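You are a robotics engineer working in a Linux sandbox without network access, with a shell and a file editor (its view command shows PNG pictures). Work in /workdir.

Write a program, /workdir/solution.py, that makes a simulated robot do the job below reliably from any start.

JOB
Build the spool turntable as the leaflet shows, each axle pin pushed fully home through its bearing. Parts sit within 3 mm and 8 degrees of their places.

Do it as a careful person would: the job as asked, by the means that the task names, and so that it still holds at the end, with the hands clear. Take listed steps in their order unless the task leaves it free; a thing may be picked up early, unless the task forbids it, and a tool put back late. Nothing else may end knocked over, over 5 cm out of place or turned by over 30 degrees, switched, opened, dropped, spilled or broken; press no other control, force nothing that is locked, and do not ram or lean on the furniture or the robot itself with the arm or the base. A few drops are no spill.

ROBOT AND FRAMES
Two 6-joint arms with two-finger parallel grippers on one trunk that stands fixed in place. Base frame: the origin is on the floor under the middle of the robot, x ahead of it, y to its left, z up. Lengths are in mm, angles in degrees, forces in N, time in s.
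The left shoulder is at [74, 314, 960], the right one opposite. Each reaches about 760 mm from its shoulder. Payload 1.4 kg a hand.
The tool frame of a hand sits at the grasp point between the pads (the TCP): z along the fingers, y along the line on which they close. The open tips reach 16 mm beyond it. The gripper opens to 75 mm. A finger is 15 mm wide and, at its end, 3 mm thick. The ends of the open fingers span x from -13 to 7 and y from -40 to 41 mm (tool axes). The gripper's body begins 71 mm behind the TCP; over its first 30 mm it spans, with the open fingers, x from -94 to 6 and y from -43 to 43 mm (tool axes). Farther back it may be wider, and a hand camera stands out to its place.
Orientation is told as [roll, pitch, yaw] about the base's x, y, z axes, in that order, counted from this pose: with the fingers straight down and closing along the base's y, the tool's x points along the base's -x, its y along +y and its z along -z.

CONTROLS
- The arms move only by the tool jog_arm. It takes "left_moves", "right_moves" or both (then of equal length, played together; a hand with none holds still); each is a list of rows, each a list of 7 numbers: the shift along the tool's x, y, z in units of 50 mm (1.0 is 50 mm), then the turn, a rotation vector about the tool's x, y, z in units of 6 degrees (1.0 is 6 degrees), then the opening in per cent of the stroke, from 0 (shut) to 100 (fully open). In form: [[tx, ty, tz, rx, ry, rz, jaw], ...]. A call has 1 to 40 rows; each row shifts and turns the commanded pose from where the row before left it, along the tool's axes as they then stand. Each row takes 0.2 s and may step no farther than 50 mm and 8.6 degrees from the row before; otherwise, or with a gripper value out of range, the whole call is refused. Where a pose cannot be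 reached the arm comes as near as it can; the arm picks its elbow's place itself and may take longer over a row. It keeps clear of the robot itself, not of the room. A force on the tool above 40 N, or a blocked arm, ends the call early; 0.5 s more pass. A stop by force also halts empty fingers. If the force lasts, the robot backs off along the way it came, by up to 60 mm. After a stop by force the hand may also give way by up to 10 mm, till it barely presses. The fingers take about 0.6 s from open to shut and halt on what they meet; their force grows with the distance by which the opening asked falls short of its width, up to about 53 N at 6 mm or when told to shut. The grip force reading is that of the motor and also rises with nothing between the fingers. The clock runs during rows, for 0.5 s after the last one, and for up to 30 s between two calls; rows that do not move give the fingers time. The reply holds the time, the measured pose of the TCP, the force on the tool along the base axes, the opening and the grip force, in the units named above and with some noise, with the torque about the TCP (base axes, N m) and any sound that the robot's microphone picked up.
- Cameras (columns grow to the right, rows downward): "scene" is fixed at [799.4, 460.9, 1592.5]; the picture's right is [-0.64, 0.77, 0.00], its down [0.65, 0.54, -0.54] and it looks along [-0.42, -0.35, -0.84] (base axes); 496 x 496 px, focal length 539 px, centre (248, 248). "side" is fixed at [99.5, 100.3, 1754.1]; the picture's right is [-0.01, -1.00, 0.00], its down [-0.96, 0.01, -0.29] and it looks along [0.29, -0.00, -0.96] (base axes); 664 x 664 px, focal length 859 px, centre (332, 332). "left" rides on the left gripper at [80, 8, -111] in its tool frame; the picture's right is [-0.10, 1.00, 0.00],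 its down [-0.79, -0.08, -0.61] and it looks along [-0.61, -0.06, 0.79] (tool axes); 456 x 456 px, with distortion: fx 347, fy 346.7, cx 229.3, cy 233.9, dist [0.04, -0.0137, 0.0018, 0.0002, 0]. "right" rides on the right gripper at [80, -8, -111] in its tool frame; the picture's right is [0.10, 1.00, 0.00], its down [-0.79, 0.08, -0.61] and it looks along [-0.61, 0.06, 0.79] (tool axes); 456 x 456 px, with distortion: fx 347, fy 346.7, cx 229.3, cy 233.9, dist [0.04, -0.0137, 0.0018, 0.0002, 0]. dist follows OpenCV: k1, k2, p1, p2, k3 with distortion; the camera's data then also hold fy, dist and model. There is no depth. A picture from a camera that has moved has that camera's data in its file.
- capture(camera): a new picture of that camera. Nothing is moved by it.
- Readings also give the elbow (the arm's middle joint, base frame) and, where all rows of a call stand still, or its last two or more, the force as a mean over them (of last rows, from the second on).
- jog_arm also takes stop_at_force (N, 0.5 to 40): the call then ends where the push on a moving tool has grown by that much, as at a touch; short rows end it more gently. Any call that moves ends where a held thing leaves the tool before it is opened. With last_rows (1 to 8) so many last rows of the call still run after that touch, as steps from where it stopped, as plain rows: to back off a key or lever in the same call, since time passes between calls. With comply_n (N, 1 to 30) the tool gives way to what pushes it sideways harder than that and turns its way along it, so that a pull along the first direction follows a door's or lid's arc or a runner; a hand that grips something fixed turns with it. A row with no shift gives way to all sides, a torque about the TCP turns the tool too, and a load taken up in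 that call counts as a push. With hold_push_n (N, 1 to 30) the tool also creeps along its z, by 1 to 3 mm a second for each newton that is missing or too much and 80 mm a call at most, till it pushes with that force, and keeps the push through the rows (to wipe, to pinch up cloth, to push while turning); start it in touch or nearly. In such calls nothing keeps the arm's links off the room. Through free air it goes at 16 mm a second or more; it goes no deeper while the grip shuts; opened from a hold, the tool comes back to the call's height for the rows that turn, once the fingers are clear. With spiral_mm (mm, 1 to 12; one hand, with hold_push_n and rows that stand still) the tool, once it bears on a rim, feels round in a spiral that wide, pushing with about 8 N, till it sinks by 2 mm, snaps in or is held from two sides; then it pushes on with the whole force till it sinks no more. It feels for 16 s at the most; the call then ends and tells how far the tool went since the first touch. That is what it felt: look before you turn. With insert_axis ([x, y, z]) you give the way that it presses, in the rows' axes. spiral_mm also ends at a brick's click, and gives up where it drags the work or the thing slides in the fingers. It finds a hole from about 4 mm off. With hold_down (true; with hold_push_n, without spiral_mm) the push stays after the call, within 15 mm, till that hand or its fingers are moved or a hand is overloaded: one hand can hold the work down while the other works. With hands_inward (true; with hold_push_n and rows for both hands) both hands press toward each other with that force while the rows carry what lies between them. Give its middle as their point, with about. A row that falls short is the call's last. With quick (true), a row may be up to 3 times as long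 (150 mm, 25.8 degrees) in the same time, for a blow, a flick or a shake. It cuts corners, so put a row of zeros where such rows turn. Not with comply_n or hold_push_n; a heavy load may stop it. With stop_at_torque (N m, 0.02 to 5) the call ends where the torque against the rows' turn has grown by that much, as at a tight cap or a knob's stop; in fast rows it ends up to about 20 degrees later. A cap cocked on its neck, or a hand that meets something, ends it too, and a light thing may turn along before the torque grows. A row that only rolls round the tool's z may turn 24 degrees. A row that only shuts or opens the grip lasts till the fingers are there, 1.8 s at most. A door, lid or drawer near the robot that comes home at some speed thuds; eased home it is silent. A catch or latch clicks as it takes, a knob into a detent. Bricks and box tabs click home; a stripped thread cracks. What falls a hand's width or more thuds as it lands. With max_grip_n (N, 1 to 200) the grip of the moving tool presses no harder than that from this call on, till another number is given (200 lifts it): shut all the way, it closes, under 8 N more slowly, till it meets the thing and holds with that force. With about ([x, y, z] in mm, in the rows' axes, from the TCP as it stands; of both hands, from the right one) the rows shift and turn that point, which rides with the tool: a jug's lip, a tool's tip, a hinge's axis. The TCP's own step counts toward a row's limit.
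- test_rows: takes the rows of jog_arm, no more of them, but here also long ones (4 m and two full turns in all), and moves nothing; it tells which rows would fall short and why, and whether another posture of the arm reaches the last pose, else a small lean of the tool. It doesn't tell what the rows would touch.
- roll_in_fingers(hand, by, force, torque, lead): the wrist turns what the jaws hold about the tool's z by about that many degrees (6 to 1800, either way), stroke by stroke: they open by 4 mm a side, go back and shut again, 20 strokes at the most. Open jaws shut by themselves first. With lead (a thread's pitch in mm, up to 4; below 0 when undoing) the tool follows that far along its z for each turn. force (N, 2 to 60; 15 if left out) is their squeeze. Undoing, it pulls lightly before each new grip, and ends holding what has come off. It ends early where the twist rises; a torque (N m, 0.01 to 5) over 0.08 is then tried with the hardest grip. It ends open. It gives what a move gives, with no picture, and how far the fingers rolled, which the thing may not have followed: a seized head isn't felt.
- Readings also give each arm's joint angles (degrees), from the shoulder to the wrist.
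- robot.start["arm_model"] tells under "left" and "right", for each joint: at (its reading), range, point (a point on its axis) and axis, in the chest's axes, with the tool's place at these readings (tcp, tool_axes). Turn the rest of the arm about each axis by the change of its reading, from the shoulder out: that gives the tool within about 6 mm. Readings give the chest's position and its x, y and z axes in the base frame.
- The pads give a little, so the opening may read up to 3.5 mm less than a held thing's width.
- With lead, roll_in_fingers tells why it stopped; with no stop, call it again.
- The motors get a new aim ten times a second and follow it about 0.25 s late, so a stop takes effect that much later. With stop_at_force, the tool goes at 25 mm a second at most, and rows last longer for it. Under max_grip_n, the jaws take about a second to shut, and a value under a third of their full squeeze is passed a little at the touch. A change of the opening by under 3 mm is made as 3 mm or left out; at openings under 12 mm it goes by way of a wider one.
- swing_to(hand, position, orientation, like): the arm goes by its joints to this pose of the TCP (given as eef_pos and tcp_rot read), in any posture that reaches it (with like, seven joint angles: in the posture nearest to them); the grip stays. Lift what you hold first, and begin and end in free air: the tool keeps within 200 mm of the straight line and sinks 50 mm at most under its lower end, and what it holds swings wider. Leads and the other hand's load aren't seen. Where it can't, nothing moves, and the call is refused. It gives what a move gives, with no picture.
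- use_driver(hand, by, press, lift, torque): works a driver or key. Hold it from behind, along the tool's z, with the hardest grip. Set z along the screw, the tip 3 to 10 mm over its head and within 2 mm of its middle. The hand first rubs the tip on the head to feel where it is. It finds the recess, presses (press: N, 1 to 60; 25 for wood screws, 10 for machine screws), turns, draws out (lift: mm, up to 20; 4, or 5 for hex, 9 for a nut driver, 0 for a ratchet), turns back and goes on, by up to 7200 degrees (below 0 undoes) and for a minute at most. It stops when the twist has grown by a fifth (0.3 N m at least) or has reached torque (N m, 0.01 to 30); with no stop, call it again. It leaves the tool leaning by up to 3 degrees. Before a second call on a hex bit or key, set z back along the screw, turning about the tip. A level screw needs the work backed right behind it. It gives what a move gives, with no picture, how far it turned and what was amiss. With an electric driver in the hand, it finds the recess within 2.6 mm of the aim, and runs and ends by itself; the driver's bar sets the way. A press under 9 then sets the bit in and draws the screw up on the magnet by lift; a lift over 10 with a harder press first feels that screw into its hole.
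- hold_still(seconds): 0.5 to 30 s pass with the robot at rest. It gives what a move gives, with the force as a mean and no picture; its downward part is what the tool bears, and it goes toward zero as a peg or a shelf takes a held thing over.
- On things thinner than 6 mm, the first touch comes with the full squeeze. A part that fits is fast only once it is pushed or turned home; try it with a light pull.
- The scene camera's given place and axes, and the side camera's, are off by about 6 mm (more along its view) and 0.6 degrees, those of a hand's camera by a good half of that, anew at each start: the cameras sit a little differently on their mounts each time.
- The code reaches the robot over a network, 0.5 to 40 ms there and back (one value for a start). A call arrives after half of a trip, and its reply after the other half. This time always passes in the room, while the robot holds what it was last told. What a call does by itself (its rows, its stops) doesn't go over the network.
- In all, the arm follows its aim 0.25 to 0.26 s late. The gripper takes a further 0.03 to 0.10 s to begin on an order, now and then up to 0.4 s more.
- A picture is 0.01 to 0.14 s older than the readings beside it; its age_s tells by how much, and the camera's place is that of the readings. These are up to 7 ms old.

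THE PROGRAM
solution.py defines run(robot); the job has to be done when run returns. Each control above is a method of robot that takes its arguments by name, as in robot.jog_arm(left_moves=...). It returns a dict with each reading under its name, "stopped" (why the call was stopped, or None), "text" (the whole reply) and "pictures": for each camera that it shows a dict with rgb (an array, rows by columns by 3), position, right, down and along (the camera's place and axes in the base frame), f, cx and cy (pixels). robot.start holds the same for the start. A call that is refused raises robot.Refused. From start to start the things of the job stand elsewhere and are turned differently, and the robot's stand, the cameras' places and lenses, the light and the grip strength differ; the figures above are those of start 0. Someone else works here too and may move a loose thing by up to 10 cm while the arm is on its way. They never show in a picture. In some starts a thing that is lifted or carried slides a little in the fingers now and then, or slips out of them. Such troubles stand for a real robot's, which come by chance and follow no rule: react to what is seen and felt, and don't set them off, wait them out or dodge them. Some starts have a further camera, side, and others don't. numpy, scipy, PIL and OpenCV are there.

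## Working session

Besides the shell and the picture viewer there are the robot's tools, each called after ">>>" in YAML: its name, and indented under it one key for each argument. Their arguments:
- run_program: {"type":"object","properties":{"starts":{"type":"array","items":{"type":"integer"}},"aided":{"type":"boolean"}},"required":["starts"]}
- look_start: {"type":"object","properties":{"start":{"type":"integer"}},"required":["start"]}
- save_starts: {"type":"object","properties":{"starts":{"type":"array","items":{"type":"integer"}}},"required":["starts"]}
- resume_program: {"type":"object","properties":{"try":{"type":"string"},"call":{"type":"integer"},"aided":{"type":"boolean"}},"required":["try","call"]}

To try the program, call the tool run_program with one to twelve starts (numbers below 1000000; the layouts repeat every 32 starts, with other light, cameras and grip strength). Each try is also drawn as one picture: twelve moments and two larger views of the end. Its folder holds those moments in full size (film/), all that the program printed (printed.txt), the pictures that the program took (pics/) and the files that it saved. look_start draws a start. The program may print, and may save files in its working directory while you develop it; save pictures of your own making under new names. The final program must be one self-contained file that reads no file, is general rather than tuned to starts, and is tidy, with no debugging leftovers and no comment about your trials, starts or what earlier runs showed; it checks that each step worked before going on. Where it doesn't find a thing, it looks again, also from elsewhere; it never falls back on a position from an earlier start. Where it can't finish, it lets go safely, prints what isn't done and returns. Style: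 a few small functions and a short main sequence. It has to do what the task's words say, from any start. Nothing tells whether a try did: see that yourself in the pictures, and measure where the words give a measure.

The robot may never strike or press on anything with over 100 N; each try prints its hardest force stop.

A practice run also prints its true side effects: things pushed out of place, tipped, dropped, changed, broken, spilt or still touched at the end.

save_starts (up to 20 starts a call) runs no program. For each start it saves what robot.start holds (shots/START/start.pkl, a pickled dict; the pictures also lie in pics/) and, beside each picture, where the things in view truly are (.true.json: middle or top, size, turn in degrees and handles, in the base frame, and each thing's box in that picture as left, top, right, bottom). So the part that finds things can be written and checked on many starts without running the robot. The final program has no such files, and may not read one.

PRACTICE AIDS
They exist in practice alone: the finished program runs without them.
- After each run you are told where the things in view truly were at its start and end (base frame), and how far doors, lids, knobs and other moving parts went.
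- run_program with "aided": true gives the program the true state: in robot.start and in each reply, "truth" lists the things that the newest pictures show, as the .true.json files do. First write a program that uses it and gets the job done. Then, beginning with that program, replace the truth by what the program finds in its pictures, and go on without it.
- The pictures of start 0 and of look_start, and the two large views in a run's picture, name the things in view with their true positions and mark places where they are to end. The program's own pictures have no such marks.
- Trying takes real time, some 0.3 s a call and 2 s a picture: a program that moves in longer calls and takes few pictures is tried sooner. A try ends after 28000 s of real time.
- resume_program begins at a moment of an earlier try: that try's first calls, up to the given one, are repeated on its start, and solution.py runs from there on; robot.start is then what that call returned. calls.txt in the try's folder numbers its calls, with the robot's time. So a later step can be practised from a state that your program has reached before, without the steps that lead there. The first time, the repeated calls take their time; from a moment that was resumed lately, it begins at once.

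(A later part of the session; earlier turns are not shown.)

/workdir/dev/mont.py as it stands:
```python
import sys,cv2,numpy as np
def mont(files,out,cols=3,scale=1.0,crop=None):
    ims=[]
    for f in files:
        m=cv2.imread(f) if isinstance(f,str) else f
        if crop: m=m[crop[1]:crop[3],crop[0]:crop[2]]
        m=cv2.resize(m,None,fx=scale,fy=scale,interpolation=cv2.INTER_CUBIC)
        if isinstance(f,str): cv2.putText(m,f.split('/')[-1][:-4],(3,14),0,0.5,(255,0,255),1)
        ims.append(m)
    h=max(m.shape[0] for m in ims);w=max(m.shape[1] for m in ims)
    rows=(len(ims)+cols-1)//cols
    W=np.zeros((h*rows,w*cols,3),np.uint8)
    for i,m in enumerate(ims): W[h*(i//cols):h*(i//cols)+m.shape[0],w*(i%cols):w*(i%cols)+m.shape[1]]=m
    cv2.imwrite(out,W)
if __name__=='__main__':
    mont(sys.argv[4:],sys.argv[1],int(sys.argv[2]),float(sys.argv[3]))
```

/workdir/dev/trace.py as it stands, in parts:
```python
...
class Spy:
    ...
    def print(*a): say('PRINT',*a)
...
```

>>> run_program:
  starts: [3712,3715,3717,3720,3722,3725,3728,3731,3733,3736,3739,3742]

```text
start 3712: the program ran to its end; ended at 777 s after 361 calls; force stops 0; side effects: none; picture: runs/034_start3712/film.png
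truly, at the start (base frame, mm): teal turntable base middle [433.0, 41.0, 748.0], turned 139.0 degrees; skate bearing middle [495.0, 321.0, 750.0], turned -142.0 degrees; yellow axle pin middle [364.0, 288.0, 745.0], turned -74.0 degrees; skate bearing middle [498.0, 275.0, 750.0], turned -143.0 degrees; yellow axle pin middle [377.0, 243.0, 745.0], turned -74.0 degrees; skate bearing middle [501.0, 229.0, 750.0], turned -143.0 degrees; yellow axle pin middle [389.0, 199.0, 745.0], turned -74.0 degrees; skate bearing middle [503.0, 186.0, 751.0], turned -87.0 degrees; orange spool platter middle [535.0, -220.0, 746.0], turned 80.0 degrees; pin board middle [376.0, 243.0, 736.0], turned -74.0 degrees; bearing stand middle [499.0, 253.0, 741.0], turned -87.0 degrees; turntable leaflet middle [729.0, 235.0, 863.0], turned -90.0 degrees; red scrap tray middle [510.0, 570.0, 741.0], turned -90.0 degrees
truly, at the end (base frame, mm): teal turntable base middle [436.0, 46.0, 748.0], turned 54.0 degrees; yellow axle pin middle [430.0, -7.0, 746.0], turned -8.0 degrees; skate bearing middle [399.0, 73.0, 746.0], turned -126.0 degrees; yellow axle pin middle [393.0, 77.0, 746.0], turned -127.0 degrees; skate bearing middle [478.0, 64.0, 746.0], turned 114.0 degrees; yellow axle pin middle [485.0, 67.0, 747.0], turned 113.0 degrees; skate bearing middle [436.0, 46.0, 761.0], turned -106.0 degrees; orange spool platter middle [436.0, 46.0, 774.0], turned 122.0 degrees; pin board middle [376.0, 243.0, 736.0], turned -74.0 degrees; bearing stand middle [498.0, 254.0, 741.0], turned -87.0 degrees; red scrap tray middle [510.0, 570.0, 741.0], turned -90.0 degrees; blue silicone sock middle [470.0, 700.0, 744.0], turned -90.0 degrees
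Trying again: stopped in row 7 (right hand): the held thing left the tool; the commanded pose is now the measured one.

start 3715: the program ran to its end; ended at 789 s after 364 calls; force stops 0; side effects: none; picture: runs/034_start3715/film.png
truly, at the start (base frame, mm): teal turntable base middle [378.0, 39.0, 748.0], turned 131.0 degrees; skate bearing middle [512.0, 267.0, 750.0], turned -131.0 degrees; yellow axle pin middle [383.0, 294.0, 745.0], turned -72.0 degrees; skate bearing middle [524.0, 222.0, 750.0], turned -131.0 degrees; yellow axle pin middle [398.0, 250.0, 745.0], turned -72.0 degrees; skate bearing middle [536.0, 178.0, 750.0], turned -132.0 degrees; yellow axle pin middle [412.0, 207.0, 745.0], turned -72.0 degrees; skate bearing middle [547.0, 135.0, 751.0], turned -75.0 degrees; orange spool platter middle [486.0, -201.0, 746.0], turned 19.0 degrees; pin board middle [397.0, 250.0, 736.0], turned -72.0 degrees; bearing stand middle [530.0, 201.0, 741.0], turned -75.0 degrees; red scrap tray middle [510.0, 570.0, 741.0], turned -90.0 degrees; winder leaflet middle [731.0, -190.0, 863.0], turned 90.0 degrees
truly, at the end (base frame, mm): teal turntable base middle [439.0, 30.0, 748.0], turned -63.0 degrees; skate bearing middle [400.0, 55.0, 746.0], turned -123.0 degrees; yellow axle pin middle [486.0, 53.0, 746.0], turned 116.0 degrees; skate bearing middle [480.0, 50.0, 746.0], turned 117.0 degrees; yellow axle pin middle [395.0, 59.0, 746.0], turned -124.0 degrees; skate bearing middle [436.0, -16.0, 746.0], turned -3.0 degrees; yellow axle pin middle [436.0, -23.0, 746.0], turned -3.0 degrees; skate bearing middle [439.0, 30.0, 761.0], turned -92.0 degrees; orange spool platter middle [439.0, 30.0, 774.0], turned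 48.0 degrees; pin board middle [397.0, 250.0, 736.0], turned -72.0 degrees; red scrap tray middle [510.0, 570.0, 741.0], turned -90.0 degrees; bearing stand middle [527.0, 203.0, 741.0], turned -76.0 degrees; blue silicone sock middle [470.0, 700.0, 744.0], turned -90.0 degrees; knurled collar middle [400.0, 750.0, 736.0], turned -90.0 degrees

start 3717: the program ran to its end; ended at 833 s after 393 calls; force stops 0; side effects: none; picture: runs/034_start3717/film.png
truly, at the start (base frame, mm): teal turntable base middle [492.0, -71.0, 748.0], turned 126.0 degrees; skate bearing middle [637.0, 228.0, 750.0], turned -147.0 degrees; yellow axle pin middle [458.0, 224.0, 745.0], turned -108.0 degrees; skate bearing middle [635.0, 183.0, 750.0], turned -148.0 degrees; yellow axle pin middle [444.0, 181.0, 745.0], turned -108.0 degrees; skate bearing middle [634.0, 137.0, 750.0], turned -148.0 degrees; yellow axle pin middle [429.0, 137.0, 745.0], turned -108.0 degrees; skate bearing middle [633.0, 93.0, 751.0], turned -92.0 degrees; orange spool platter middle [508.0, -286.0, 746.0], turned -157.0 degrees; pin board middle [443.0, 181.0, 736.0], turned -108.0 degrees; bearing stand middle [635.0, 161.0, 741.0], turned -92.0 degrees; turntable leaflet middle [779.0, 185.0, 863.0], turned -90.0 degrees
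truly, at the end (base frame, mm): teal turntable base middle [493.0, -23.0, 748.0], turned 53.0 degrees; skate bearing middle [487.0, -69.0, 746.0], turned -7.0 degrees; yellow axle pin middle [486.0, -76.0, 746.0], turned -6.0 degrees; skate bearing middle [457.0, 4.0, 746.0], turned -127.0 degrees; yellow axle pin middle [451.0, 9.0, 747.0], turned -126.0 degrees; skate bearing middle [535.0, -6.0, 746.0], turned -68.0 degrees; yellow axle pin middle [542.0, -3.0, 747.0], turned 114.0 degrees; skate bearing middle [493.0, -24.0, 761.0], turned -111.0 degrees; orange spool platter middle [492.0, -24.0, 774.0], turned -123.0 degrees; pin board middle [443.0, 181.0, 736.0], turned -108.0 degrees; red scrap tray middle [560.0, 520.0, 741.0], turned -90.0 degrees; blue silicone sock middle [520.0, 650.0, 744.0], turned -90.0 degrees
Trying again: stopped in row 8 (right hand): the held thing left the tool; the commanded pose is now the measured one.

start 3720: the program ran to its end; ended at 769 s after 354 calls; force stops 0; side effects: none; picture: runs/034_start3720/film.png
truly, at the start (base frame, mm): teal turntable base middle [510.0, 8.0, 748.0], turned 166.0 degrees; skate bearing middle [567.0, 315.0, 750.0], turned -156.0 degrees; yellow axle pin middle [416.0, 319.0, 745.0], turned -64.0 degrees; skate bearing middle [559.0, 269.0, 750.0], turned -156.0 degrees; yellow axle pin middle [436.0, 278.0, 745.0], turned -64.0 degrees; skate bearing middle [551.0, 224.0, 750.0], turned -157.0 degrees; yellow axle pin middle [457.0, 236.0, 745.0], turned -64.0 degrees; skate bearing middle [543.0, 181.0, 751.0], turned -100.0 degrees; orange spool platter middle [520.0, -257.0, 746.0], turned 163.0 degrees; knurled collar middle [400.0, 750.0, 736.0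], turned -90.0 degrees; red scrap tray middle [510.0, 570.0, 741.0], turned -90.0 degrees; pin board middle [436.0, 278.0, 736.0], turned -64.0 degrees
truly, at the end (base frame, mm): teal turntable base middle [432.0, 31.0, 748.0], turned -68.0 degrees; skate bearing middle [395.0, 60.0, 746.0], turned -128.0 degrees; yellow axle pin middle [481.0, 52.0, 746.0], turned 114.0 degrees; skate bearing middle [474.0, 49.0, 746.0], turned 113.0 degrees; yellow axle pin middle [390.0, 64.0, 746.0], turned -124.0 degrees; skate bearing middle [426.0, -14.0, 746.0], turned -8.0 degrees; yellow axle pin middle [425.0, -21.0, 746.0], turned -7.0 degrees; skate bearing middle [432.0, 32.0, 761.0], turned -123.0 degrees; orange spool platter middle [432.0, 32.0, 774.0], turned -162.0 degrees; pin board middle [436.0, 278.0, 736.0], turned -64.0 degrees; red scrap tray middle [510.0, 570.0, 741.0], turned -90.0 degrees; bearing stand middle [554.0, 248.0, 741.0], turned -100.0 degrees
Trying again: stopped in row 6 (left hand): the held thing left the tool; the commanded pose is now the measured one.
Trying again: the upright bearing has dropped into a seat of the bearing stand.

start 3722: the program ran to its end; ended at 781 s after 363 calls; force stops 0; side effects: none; picture: runs/034_start3722/film.png
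truly, at the start (base frame, mm): teal turntable base middle [575.0, -143.0, 748.0], turned -94.0 degrees; skate bearing middle [589.0, 179.0, 750.0], turned -167.0 degrees; yellow axle pin middle [435.0, 160.0, 745.0], turned -113.0 degrees; skate bearing middle [573.0, 136.0, 750.0], turned -168.0 degrees; yellow axle pin middle [417.0, 118.0, 745.0], turned -113.0 degrees; skate bearing middle [556.0, 93.0, 750.0], turned -168.0 degrees; yellow axle pin middle [399.0, 75.0, 745.0], turned -113.0 degrees; skate bearing middle [541.0, 52.0, 751.0], turned -111.0 degrees; orange spool platter middle [502.0, -337.0, 746.0], turned -105.0 degrees; pin board middle [417.0, 118.0, 736.0], turned -113.0 degrees; bearing stand middle [565.0, 116.0, 741.0], turned -111.0 degrees; winder leaflet middle [781.0, -290.0, 863.0], turned 90.0 degrees
truly, at the end (base frame, mm): teal turntable base middle [443.0, -58.0, 748.0], turned 51.0 degrees; skate bearing middle [407.0, -29.0, 746.0], turned 51.0 degrees; yellow axle pin middle [492.0, -40.0, 747.0], turned 110.0 degrees; skate bearing middle [486.0, -42.0, 747.0], turned 111.0 degrees; yellow axle pin middle [402.0, -24.0, 746.0], turned -131.0 degrees; skate bearing middle [435.0, -104.0, 746.0], turned 169.0 degrees; yellow axle pin middle [434.0, -111.0, 747.0], turned -9.0 degrees; skate bearing middle [443.0, -58.0, 761.0], turned -125.0 degrees; orange spool platter middle [443.0, -58.0, 774.0], turned -69.0 degrees; pin board middle [417.0, 118.0, 736.0], turned -113.0 degrees; red scrap tray middle [560.0, 470.0, 741.0], turned -90.0 degrees; knurled collar middle [450.0, 650.0, 736.0], turned -90.0 degrees; blue silicone sock middle [520.0, 600.0, 744.0], turned -90.0 degrees
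Trying again: the left hand did not get into line with the base.

start 3725: the program ran to its end; ended at 712 s after 327 calls; force stops 0; side effects: none; picture: runs/034_start3725/film.png
truly, at the start (base frame, mm): teal turntable base middle [449.0, -52.0, 748.0], turned -29.0 degrees; skate bearing middle [574.0, 211.0, 750.0], turned -160.0 degrees; yellow axle pin middle [375.0, 243.0, 745.0], turned -93.0 degrees; skate bearing middle [563.0, 167.0, 750.0], turned -161.0 degrees; yellow axle pin middle [372.0, 197.0, 745.0], turned -93.0 degrees; skate bearing middle [552.0, 122.0, 750.0], turned -161.0 degrees; yellow axle pin middle [370.0, 151.0, 745.0], turned -93.0 degrees; skate bearing middle [541.0, 79.0, 751.0], turned -104.0 degrees; orange spool platter middle [495.0, -252.0, 746.0], turned 171.0 degrees; pin board middle [372.0, 197.0, 736.0], turned -93.0 degrees; bearing stand middle [557.0, 145.0, 741.0], turned -104.0 degrees
truly, at the end (base frame, mm): teal turntable base middle [410.0, -3.0, 748.0], turned 167.0 degrees; skate bearing middle [377.0, 29.0, 746.0], turned 47.0 degrees; yellow axle pin middle [397.0, -54.0, 746.0], turned -18.0 degrees; skate bearing middle [399.0, -47.0, 746.0], turned -13.0 degrees; yellow axle pin middle [372.0, 34.0, 747.0], turned -134.0 degrees; skate bearing middle [455.0, 11.0, 746.0], turned -73.0 degrees; yellow axle pin middle [461.0, 13.0, 746.0], turned 108.0 degrees; skate bearing middle [410.0, -3.0, 761.0], turned -122.0 degrees; orange spool platter middle [410.0, -3.0, 774.0], turned -156.0 degrees; pin board middle [372.0, 197.0, 736.0], turned -93.0 degrees; red scrap tray middle [510.0, 520.0, 741.0], turned -90.0 degrees; bearing stand middle [556.0, 146.0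, 741.0], turned -105.0 degrees

start 3728: the program ran to its end; ended at 801 s after 378 calls; force stops 0; side effects: none; picture: runs/034_start3728/film.png
truly, at the start (base frame, mm): teal turntable base middle [431.0, 129.0, 748.0], turned -114.0 degrees; skate bearing middle [483.0, 427.0, 750.0], turned -127.0 degrees; yellow axle pin middle [371.0, 433.0, 745.0], turned -81.0 degrees; skate bearing middle [498.0, 384.0, 750.0], turned -127.0 degrees; yellow axle pin middle [378.0, 388.0, 745.0], turned -81.0 degrees; skate bearing middle [513.0, 340.0, 750.0], turned -128.0 degrees; yellow axle pin middle [386.0, 342.0, 745.0], turned -81.0 degrees; skate bearing middle [527.0, 298.0, 751.0], turned -71.0 degrees; orange spool platter middle [457.0, -101.0, 746.0], turned 4.0 degrees; pin board middle [378.0, 388.0, 736.0], turned -81.0 degrees; bearing stand middle [505.0, 363.0, 741.0], turned -71.0 degrees; red scrap tray middle [460.0, 670.0, 741.0], turned -90.0 degrees; turntable leaflet middle [679.0, 335.0, 863.0], turned -90.0 degrees
truly, at the end (base frame, mm): teal turntable base middle [443.0, 75.0, 748.0], turned 59.0 degrees; skate bearing middle [404.0, 98.0, 746.0], turned -121.0 degrees; yellow axle pin middle [489.0, 101.0, 746.0], turned 118.0 degrees; skate bearing middle [484.0, 98.0, 746.0], turned 119.0 degrees; yellow axle pin middle [398.0, 102.0, 746.0], turned -122.0 degrees; skate bearing middle [443.0, 29.0, 746.0], turned -1.0 degrees; yellow axle pin middle [442.0, 22.0, 746.0], turned -3.0 degrees; skate bearing middle [443.0, 75.0, 761.0], turned -98.0 degrees; orange spool platter middle [443.0, 76.0, 774.0], turned 22.0 degrees; pin board middle [378.0, 388.0, 736.0], turned -81.0 degrees; bearing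 stand middle [504.0, 363.0, 741.0], turned -72.0 degrees; red scrap tray middle [460.0, 670.0, 741.0], turned -90.0 degrees; turntable leaflet middle [679.0, 335.0, 863.0], turned -90.0 degrees

start 3731: the program ran to its end; ended at 911 s after 429 calls; force stops 0; side effects: none; picture: runs/034_start3731/film.png
truly, at the start (base frame, mm): teal turntable base middle [344.0, 65.0, 748.0], turned 122.0 degrees; skate bearing middle [532.0, 249.0, 750.0], turned -166.0 degrees; yellow axle pin middle [303.0, 315.0, 745.0], turned -93.0 degrees; skate bearing middle [517.0, 206.0, 750.0], turned -166.0 degrees; yellow axle pin middle [301.0, 269.0, 745.0], turned -93.0 degrees; skate bearing middle [501.0, 163.0, 750.0], turned -167.0 degrees; yellow axle pin middle [298.0, 223.0, 745.0], turned -93.0 degrees; skate bearing middle [486.0, 121.0, 751.0], turned -110.0 degrees; orange spool platter middle [370.0, -216.0, 746.0], turned 168.0 degrees; pin board middle [300.0, 269.0, 736.0], turned -93.0 degrees; bearing stand middle [509.0, 185.0, 741.0], turned -110.0 degrees; turntable leaflet middle [679.0, 285.0, 863.0], turned -90.0 degrees
truly, at the end (base frame, mm): teal turntable base middle [422.0, -1.0, 748.0], turned 52.0 degrees; skate bearing middle [386.0, 28.0, 746.0], turned -128.0 degrees; yellow axle pin middle [415.0, -53.0, 747.0], turned -7.0 degrees; skate bearing middle [416.0, -47.0, 746.0], turned 172.0 degrees; yellow axle pin middle [381.0, 32.0, 746.0], turned -130.0 degrees; skate bearing middle [465.0, 16.0, 746.0], turned 114.0 degrees; yellow axle pin middle [472.0, 19.0, 746.0], turned 111.0 degrees; skate bearing middle [422.0, -1.0, 761.0], turned -122.0 degrees; orange spool platter middle [422.0, -1.0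, 774.0], turned -165.0 degrees; pin board middle [300.0, 269.0, 736.0], turned -93.0 degrees; red scrap tray middle [460.0, 620.0, 741.0], turned -90.0 degrees; bearing stand middle [509.0, 185.0, 741.0], turned -110.0 degrees; turntable leaflet middle [679.0, 285.0, 863.0], turned -90.0 degrees

start 3733: the program ran to its end; ended at 705 s after 325 calls; force stops 0; side effects: none; picture: runs/034_start3733/film.png
truly, at the start (base frame, mm): teal turntable base middle [538.0, 36.0, 748.0], turned -158.0 degrees; skate bearing middle [666.0, 208.0, 750.0], turned -146.0 degrees; yellow axle pin middle [456.0, 279.0, 745.0], turned -64.0 degrees; skate bearing middle [666.0, 162.0, 750.0], turned -146.0 degrees; yellow axle pin middle [476.0, 237.0, 745.0], turned -64.0 degrees; skate bearing middle [666.0, 116.0, 750.0], turned -147.0 degrees; yellow axle pin middle [496.0, 196.0, 745.0], turned -64.0 degrees; skate bearing middle [666.0, 72.0, 751.0], turned -90.0 degrees; orange spool platter middle [529.0, -253.0, 746.0], turned -23.0 degrees; pin board middle [476.0, 237.0, 736.0], turned -64.0 degrees; bearing stand middle [666.0, 140.0, 741.0], turned -90.0 degrees
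truly, at the end (base frame, mm): teal turntable base middle [509.0, 15.0, 748.0], turned 56.0 degrees; skate bearing middle [471.0, 40.0, 746.0], turned 56.0 degrees; yellow axle pin middle [505.0, -38.0, 746.0], turned -3.0 degrees; skate bearing middle [505.0, -31.0, 746.0], turned -4.0 degrees; yellow axle pin middle [465.0, 44.0, 746.0], turned -124.0 degrees; skate bearing middle [550.0, 34.0, 747.0], turned -64.0 degrees; yellow axle pin middle [556.0, 38.0, 746.0], turned 117.0 degrees; skate bearing middle [508.0, 15.0, 761.0], turned -100.0 degrees; orange spool platter middle [508.0, 15.0, 774.0], turned 6.0 degrees; pin board middle [476.0, 237.0, 736.0], turned -64.0 degrees; red scrap tray middle [610.0, 570.0, 741.0], turned -90.0 degrees

start 3736: the program ran to its end; ended at 759 s after 365 calls; force stops 0; side effects: none; picture: runs/034_start3736/film.png
truly, at the start (base frame, mm): teal turntable base middle [418.0, 76.0, 748.0], turned -103.0 degrees; skate bearing middle [556.0, 368.0, 750.0], turned -155.0 degrees; yellow axle pin middle [443.0, 311.0, 745.0], turned -108.0 degrees; skate bearing middle [549.0, 322.0, 750.0], turned -156.0 degrees; yellow axle pin middle [428.0, 267.0, 745.0], turned -108.0 degrees; skate bearing middle [541.0, 277.0, 750.0], turned -156.0 degrees; yellow axle pin middle [414.0, 223.0, 745.0], turned -108.0 degrees; skate bearing middle [534.0, 234.0, 751.0], turned -99.0 degrees; orange spool platter middle [453.0, -127.0, 746.0], turned -75.0 degrees; pin board middle [428.0, 267.0, 736.0], turned -108.0 degrees; bearing stand middle [545.0, 301.0, 741.0], turned -99.0 degrees
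truly, at the end (base frame, mm): teal turntable base middle [420.0, 69.0, 748.0], turned 176.0 degrees; skate bearing middle [381.0, 95.0, 746.0], turned -124.0 degrees; yellow axle pin middle [417.0, 16.0, 747.0], turned -3.0 degrees; skate bearing middle [417.0, 23.0, 746.0], turned 176.0 degrees; yellow axle pin middle [375.0, 98.0, 746.0], turned -121.0 degrees; skate bearing middle [461.0, 90.0, 746.0], turned 116.0 degrees; yellow axle pin middle [467.0, 93.0, 746.0], turned 117.0 degrees; skate bearing middle [420.0, 69.0, 761.0], turned -124.0 degrees; orange spool platter middle [420.0, 69.0, 774.0], turned -67.0 degrees; pin board middle [428.0, 267.0, 736.0], turned -108.0 degrees; bearing stand middle [544.0, 301.0, 741.0], turned -100.0 degrees; red scrap tray middle [510.0, 620.0, 741.0], turned -90.0 degrees

start 3739: the program ran to its end; ended at 699 s after 319 calls; force stops 0; side effects: none; picture: runs/034_start3739/film.png
truly, at the start (base frame, mm): teal turntable base middle [447.0, -74.0, 748.0], turned -106.0 degrees; skate bearing middle [590.0, 264.0, 750.0], turned -150.0 degrees; yellow axle pin middle [453.0, 210.0, 745.0], turned -76.0 degrees; skate bearing middle [586.0, 218.0, 750.0], turned -151.0 degrees; yellow axle pin middle [464.0, 165.0, 745.0], turned -76.0 degrees; skate bearing middle [582.0, 172.0, 750.0], turned -152.0 degrees; yellow axle pin middle [475.0, 121.0, 745.0], turned -76.0 degrees; skate bearing middle [578.0, 129.0, 751.0], turned -95.0 degrees; orange spool platter middle [541.0, -279.0, 746.0], turned 70.0 degrees; knurled collar middle [450.0, 700.0, 736.0], turned -90.0 degrees; red scrap tray middle [560.0, 520.0, 741.0], turned -90.0 degrees; blue silicone sock middle [520.0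, 650.0, 744.0], turned -90.0 degrees; pin board middle [464.0, 165.0, 736.0], turned -76.0 degrees
truly, at the end (base frame, mm): teal turntable base middle [446.0, -16.0, 748.0], turned 51.0 degrees; skate bearing middle [488.0, 1.0, 746.0], turned -70.0 degrees; yellow axle pin middle [495.0, 3.0, 747.0], turned 112.0 degrees; skate bearing middle [410.0, 13.0, 746.0], turned -129.0 degrees; yellow axle pin middle [405.0, 18.0, 747.0], turned -129.0 degrees; skate bearing middle [439.0, -61.0, 746.0], turned 171.0 degrees; yellow axle pin middle [438.0, -68.0, 746.0], turned -8.0 degrees; skate bearing middle [445.0, -15.0, 761.0], turned -114.0 degrees; orange spool platter middle [445.0, -15.0, 774.0], turned 104.0 degrees; pin board middle [464.0, 165.0, 736.0], turned -76.0 degrees; red scrap tray middle [560.0, 520.0, 741.0], turned -90.0 degrees; bearing stand middle [584.0, 197.0, 741.0], turned -95.0 degrees; blue silicone sock middle [520.0, 650.0, 744.0], turned -90.0 degrees; knurled collar middle [450.0, 700.0, 736.0], turned -90.0 degrees

start 3742: the program ran to its end; ended at 722 s after 333 calls; force stops 0; side effects: none; picture: runs/034_start3742/film.png
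truly, at the start (base frame, mm): teal turntable base middle [497.0, 52.0, 748.0], turned 167.0 degrees; skate bearing middle [494.0, 354.0, 750.0], turned -129.0 degrees; yellow axle pin middle [364.0, 241.0, 745.0], turned -101.0 degrees; skate bearing middle [508.0, 310.0, 750.0], turned -129.0 degrees; yellow axle pin middle [355.0, 195.0, 745.0], turned -101.0 degrees; skate bearing middle [522.0, 266.0, 750.0], turned -130.0 degrees; yellow axle pin middle [347.0, 150.0, 745.0], turned -101.0 degrees; skate bearing middle [535.0, 224.0, 751.0], turned -73.0 degrees; orange spool platter middle [515.0, -203.0, 746.0], turned 105.0 degrees; pin board middle [355.0, 196.0, 736.0], turned -101.0 degrees; red scrap tray middle [510.0, 620.0, 741.0], turned -90.0 degrees; blue silicone sock middle [470.0, 750.0, 744.0], turned -90.0 degrees; bearing stand middle [515.0, 289.0, 741.0], turned -73.0 degrees
truly, at the end (base frame, mm): teal turntable base middle [441.0, 35.0, 748.0], turned -64.0 degrees; skate bearing middle [403.0, 61.0, 746.0], turned 56.0 degrees; yellow axle pin middle [489.0, 59.0, 747.0], turned 117.0 degrees; skate bearing middle [482.0, 56.0, 746.0], turned 118.0 degrees; yellow axle pin middle [397.0, 64.0, 746.0], turned -122.0 degrees; skate bearing middle [438.0, -10.0, 746.0], turned 176.0 degrees; yellow axle pin middle [438.0, -18.0, 746.0], turned -6.0 degrees; skate bearing middle [441.0, 35.0, 761.0], turned -99.0 degrees; orange spool platter middle [441.0, 35.0, 774.0], turned 133.0 degrees; pin board middle [355.0, 196.0, 736.0], turned -101.0 degrees; bearing stand middle [513.0, 290.0, 741.0], turned -73.0 degrees; red scrap tray middle [510.0, 620.0, 741.0], turned -90.0 degrees
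```

```bash
cd /workdir && ls runs/034_start3712 runs/034_start3712/film && ls runs/034_start3712/pics | tail -30 | tr '\n' ' ' && for d in runs/034_start*; do echo "== $d: $(cat $d/printed.txt | cut -c1-140)"; done; python3 - <<'EOF'
import numpy as np
E={3712:((436,46),[(430,-7),(393,77),(485,67)],[(399,73),(478,64)],(436,46),(436,46)),
3715:((439,30),[(486,53),(395,59),(436,-23)],[(400,55),(480,50),(436,-16)],(439,30),(439,30)),
3717:((493,-23),[(486,-76),(451,9),(542,-3)],[(487,-69),(457,4),(535,-6)],(493,-24),(492,-24)),
3720:((432,31),[(481,52),(390,64),(425,-21)],[(395,60),(474,49),(426,-14)],(432,32),(432,32)),
3722:((443,-58),[(492,-40),(402,-24),(434,-111)],[(407,-29),(486,-42),(435,-104)],(443,-58),(443,-58)),
3725:((410,-3),[(397,-54),(372,34),(461,13)],[(377,29),(399,-47),(455,11)],(410,-3),(410,-3)),
3728:((443,75),[(489,101),(398,102),(442,22)],[(404,98),(484,98),(443,29)],(443,75),(443,76)),
3731:((422,-1),[(415,-53),(381,32),(472,19)],[(386,28),(416,-47),(465,16)],(422,-1),(422,-1)),
3733:((509,15),[(505,-38),(465,44),(556,38)],[(471,40),(505,-31),(550,34)],(508,15),(508,15)),
3736:((420,69),[(417,16),(375,98),(467,93)],[(381,95),(417,23),(461,90)],(420,69),(420,69)),
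3739:((446,-16),[(495,3),(405,18),(438,-68)],[(488,1),(410,13),(439,-61)],(445,-15),(445,-15)),
3742:((441,35),[(489,59),(397,64),(438,-18)],[(403,61),(482,56),(438,-10)],(441,35),(441,35))}
for k,(b,p,w,f,pl) in E.items():
    r=lambda q:round(float(np.hypot(q[0]-b[0],q[1]-b[1])),1)
    print(k,'pins',[r(q) for q in p],'wheels',[r(q) for q in w],'flat',r(f),'platter',r(pl))
EOF
```

```text
runs/034_start3712:
calls.txt
film
film.png
pics
printed.txt
solution.py

runs/034_start3712/film:
00_0s.png
01_27s.png
02_67s.png
03_98s.png
04_129s.png
05_187s.png
06_235s.png
07_332s.png
08_418s.png
09_519s.png
10_718s.png
11_777s.png
366_right.json 366_right.png 371_left.json 371_left.png 378_right.json 378_right.png 380_right.json 380_right.png 382_right.json 382_right.png 385_right.json 385_right.png 390_left.json 390_left.png 392_left.json 392_left.png 394_left.json 394_left.png 396_left.json 396_left.png 398_left.json 398_left.png 401_left.json 401_left.png 403_left.json 403_left.png 405_left.json 405_left.png 408_left.json 408_left.png == runs/034_start3712: Trying again: stopped in row 7 (right hand): the held thing left the tool; the commanded pose is now the measured one.
== runs/034_start3715: 
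== runs/034_start3717: Trying again: stopped in row 8 (right hand): the held thing left the tool; the commanded pose is now the measured one.
== runs/034_start3720: Trying again: stopped in row 6 (left hand): the held thing left the tool; the commanded pose is now the measured one.
Trying again: the upright bearing has dropped into a seat of the bearing stand.
== runs/034_start3722: Trying again: the left hand did not get into line with the base.
== runs/034_start3725: 
== runs/034_start3728: 
== runs/034_start3731: 
== runs/034_start3733: 
== runs/034_start3736: 
== runs/034_start3739: 
== runs/034_start3742: 
3712 pins [53.3, 53.0, 53.3] wheels [45.8, 45.7] flat 0.0 platter 0.0
3715 pins [52.3, 52.7, 53.1] wheels [46.3, 45.6, 46.1] flat 0.0 platter 0.0
3717 pins [53.5, 52.8, 52.9] wheels [46.4, 45.0, 45.3] flat 1.0 platter 1.4
3720 pins [53.3, 53.4, 52.5] wheels [47.0, 45.7, 45.4] flat 1.0 platter 1.0
3722 pins [52.2, 53.3, 53.8] wheels [46.2, 45.9, 46.7] flat 0.0 platter 0.0
3725 pins [52.6, 53.0, 53.5] wheels [46.0, 45.4, 47.1] flat 0.0 platter 0.0
3728 pins [52.8, 52.5, 53.0] wheels [45.3, 47.0, 46.0] flat 0.0 platter 1.0
3731 pins [52.5, 52.6, 53.9] wheels [46.2, 46.4, 46.2] flat 0.0 platter 0.0
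3733 pins [53.2, 52.7, 52.3] wheels [45.5, 46.2, 45.2] flat 1.0 platter 1.0
3736 pins [53.1, 53.5, 52.8] wheels [46.9, 46.1, 46.1] flat 0.0 platter 0.0
3739 pins [52.6, 53.3, 52.6] wheels [45.3, 46.2, 45.5] flat 1.4 platter 1.4
3742 pins [53.7, 52.7, 53.1] wheels [46.0, 46.1, 45.1] flat 0.0 platter 0.0
```

View /workdir/runs/034_start3712/film.png

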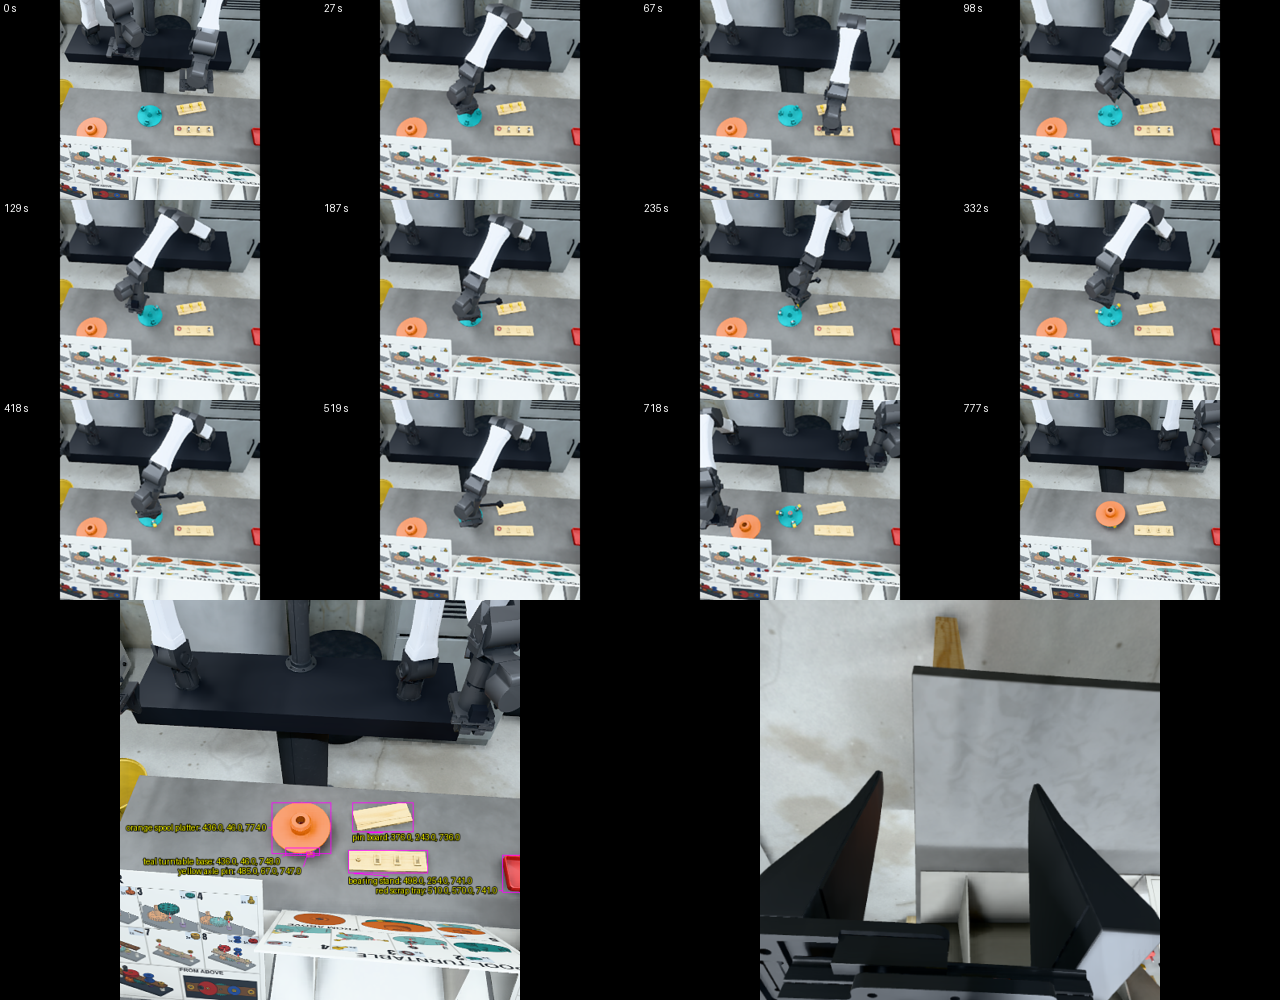

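```bash
cd /workdir && python3 - <<'EOF'
import cv2,glob,numpy as np,os
rows=[]
for d in sorted(glob.glob('runs/034_start*')):
    L=sorted(glob.glob(d+'/pics/*_left.png')); R=sorted(glob.glob(d+'/pics/*_right.png'))
    n=lambda p:int(os.path.basename(p).split('_')[0])
    lastR=n(R[-1]); first=[p for p in L if n(p)>lastR][0]
    ims=[]
    for p in (first,L[-1]):
        m=cv2.imread(p)[30:300,80:380].copy(); cv2.putText(m,d[-4:]+' '+str(n(p)),(4,16),0,.55,(0,0,255),2); ims.append(m)
    rows.append(np.hstack(ims))
cv2.imwrite('/tmp/end12.png',np.vstack([np.hstack(rows[i:i+3]) for i in range(0,12,3)]))
m=cv2.imread('runs/034_start3712/film/10_718s.png'); print(m.shape)
a=cv2.resize(cv2.imread('runs/034_start3712/pics/390_left.png'),None,fx=2,fy=2,interpolation=cv2.INTER_CUBIC)
cv2.imwrite('/tmp/p3712.png',a)
EOF
for s in 3712 3717 3720; do echo == $s; grep -n -i "left the tool" runs/034_start$s/calls.txt | cut -c1-220; done; tail -45 runs/034_start3712/calls.txt | cut -c1-150 | head -30
```

```text
(400, 640, 3)
== 3712
== 3717
== 3720
317 688.9 s capture
318 691.8 s jog_arm
319 691.9 s capture
320 694.4 s jog_arm
321 697.2 s jog_arm
322 700.9 s jog_arm
323 704.4 s jog_arm
324 704.5 s capture
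325 708.0 s jog_arm
326 709.9 s jog_arm
327 713.6 s jog_arm
328 715.2 s jog_arm
329 717.9 s jog_arm
330 717.9 s capture
331 720.7 s jog_arm
332 720.7 s capture
333 723.9 s jog_arm
334 724.0 s capture
335 727.1 s jog_arm
336 729.2 s jog_arm
337 729.2 s capture
338 732.0 s jog_arm
339 734.8 s jog_arm
340 736.7 s jog_arm
341 740.2 s jog_arm
342 740.3 s capture
343 745.4 s jog_arm
344 745.5 s capture
345 748.4 s jog_arm
346 748.4 s capture
```

View /tmp/end12.png

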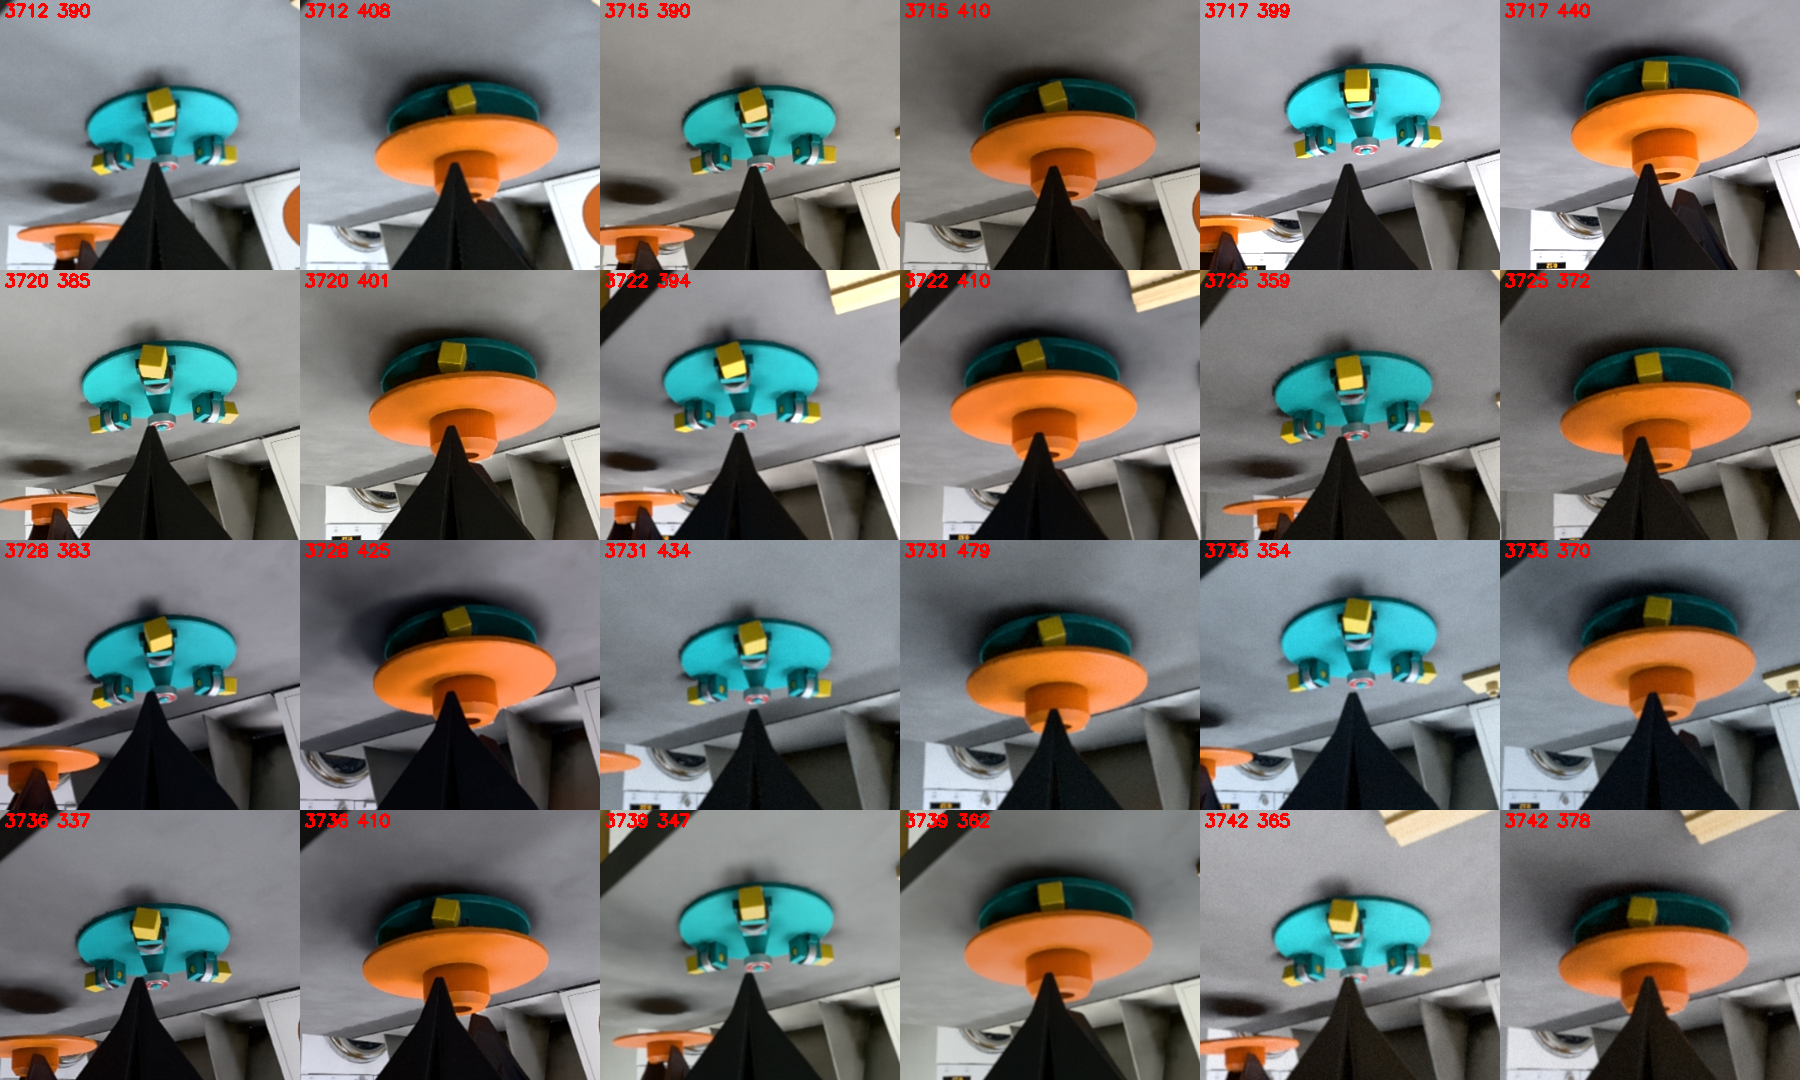

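View /tmp/p3712.png

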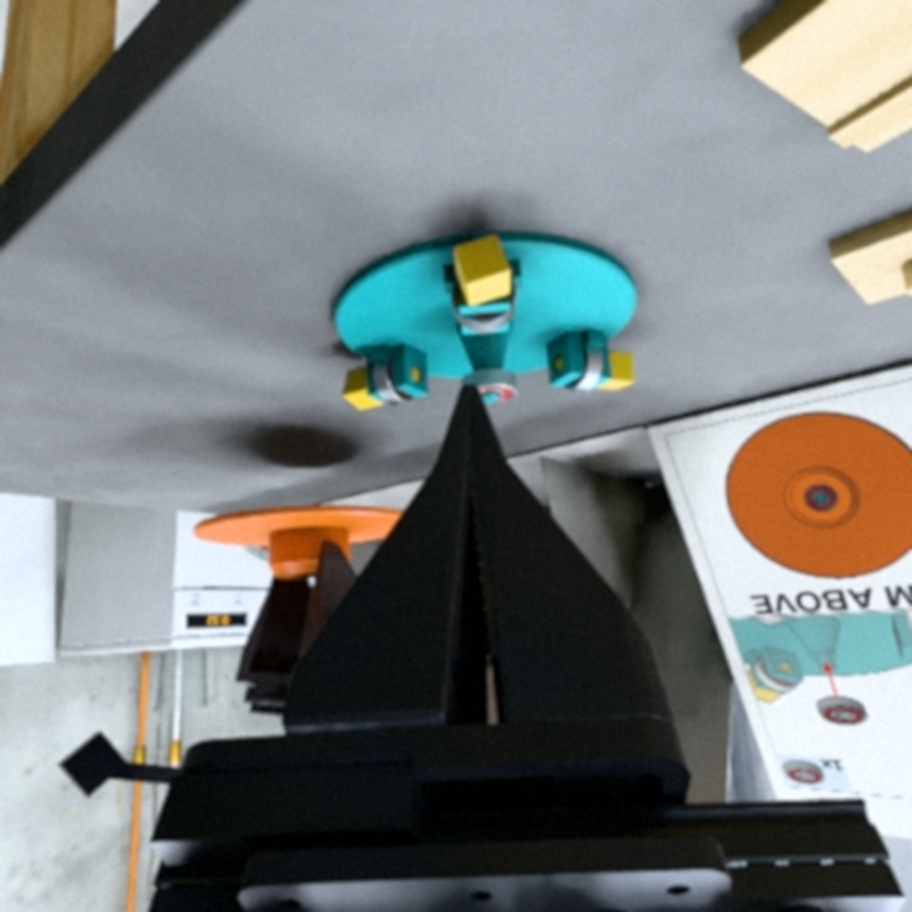

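```bash
cd /workdir && python3 - <<'EOF'
import pickle,glob,numpy as np
# roll (truth 'tilt') of the pins once they are in the base, over time
for d in ['runs/033_start3693','runs/033_start3700']:
    L=pickle.load(open(d+'/log.pkl','rb')); last=None; print(d)
    for n,(tag,rep,cmd) in enumerate(L):
        T=rep.get('truth') or []
        b=[t for t in T if 'teal' in t['name']]
        if not b or tag!='jog_arm': continue
        c=np.array(b[0]['centre'])
        p=[(int(t['tilt']),round(float(np.hypot(*(np.array(t['centre'])-c)[:2])))) for t in T if 'axle' in t['name'] and np.hypot(*(np.array(t['centre'])-c)[:2])<60 and t['centre'][2]<750]
        k=[x[0]//4 for x in p]
        if p and k!=last: print('  ',n,round(rep['clock']),'w',rep['left_gripper_width'],p)
        if p: last=k
ends=[]
for d in sorted(glob.glob('runs/03[23]_start*')+glob.glob('runs/027_start*')):
    L=pickle.load(open(d+'/log.pkl','rb')); T=L[-1][1].get('truth') or []
    ends+=[int(t['tilt']) for t in T if 'axle' in t['name']]
print(sorted(ends))
print([t for t in T if 'axle' in t['name']][:1])
EOF
python3 dev/mont.py /tmp/slips.png 4 0.7 runs/034_start3712/pics/{371_left,378_right,380_right,385_right}.png $(ls runs/034_start3717/pics/*_right.png | tail -8)
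```

```text
runs/033_start3693
   153 319 w 12.8 [(90, 54)]
   167 358 w 6.7 [(92, 55)]
   208 444 w 12.8 [(91, 52), (92, 55)]
   244 527 w 12.8 [(91, 53), (88, 53), (91, 55)]
   246 530 w 25.6 [(91, 52), (91, 54), (92, 56)]
   256 551 w 34.9 [(90, 52), (91, 54), (91, 56)]
   259 556 w 49.9 [(91, 52), (91, 54), (92, 56)]
   270 580 w 34.9 [(92, 53), (92, 53), (90, 52)]
   271 582 w 34.2 [(91, 52), (92, 55), (90, 52)]
   272 584 w 34.9 [(92, 52), (92, 54), (90, 53)]
   283 610 w 34.9 [(91, 53), (90, 52), (91, 52)]
   286 615 w 49.9 [(92, 54), (92, 52), (91, 53)]
   364 778 w 0.0 [(92, 53), (92, 53), (92, 53)]
runs/033_start3700
   159 331 w 12.9 [(89, 54)]
   161 334 w 25.8 [(93, 54)]
   220 477 w 12.9 [(89, 54), (92, 55)]
   222 479 w 25.8 [(92, 54), (92, 55)]
   263 578 w 12.9 [(91, 53), (90, 54), (92, 54)]
   293 642 w 35.0 [(91, 53), (91, 53), (90, 52)]
   296 647 w 49.8 [(91, 54), (91, 53), (92, 53)]
   306 670 w 35.0 [(90, 53), (92, 53), (92, 53)]
   307 671 w 34.2 [(90, 52), (91, 54), (92, 53)]
   308 673 w 34.6 [(90, 53), (92, 53), (92, 53)]
   362 784 w 20.5 [(92, 53), (92, 53), (92, 53)]
[90, 90, 90, 91, 91, 91, 91, 91, 92, 92, 92, 92, 92, 92, 92, 92, 92, 92, 92, 92, 92, 92, 92, 92, 92, 92, 92, 92, 92, 92, 92, 92, 92, 92, 92, 92, 92, 92, 92, 93, 93, 93, 93, 93, 93, 93, 93, 93, 93, 93, 93, 93, 93, 93, 93, 93, 93, 93, 93, 93, 93, 93, 93, 93, 93, 93, 93, 93, 93, 93, 93, 93, 93, 93, 93, 93, 93, 94]
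[{'name': 'yellow axle pin', 'centre': [496.0, 57.0, 746.0], 'size': [14.0, 14.0, 35.0], 'yaw': -54.0, 'tilt': 93, 'foot_top_z': [737.0, 756.0]}]
```

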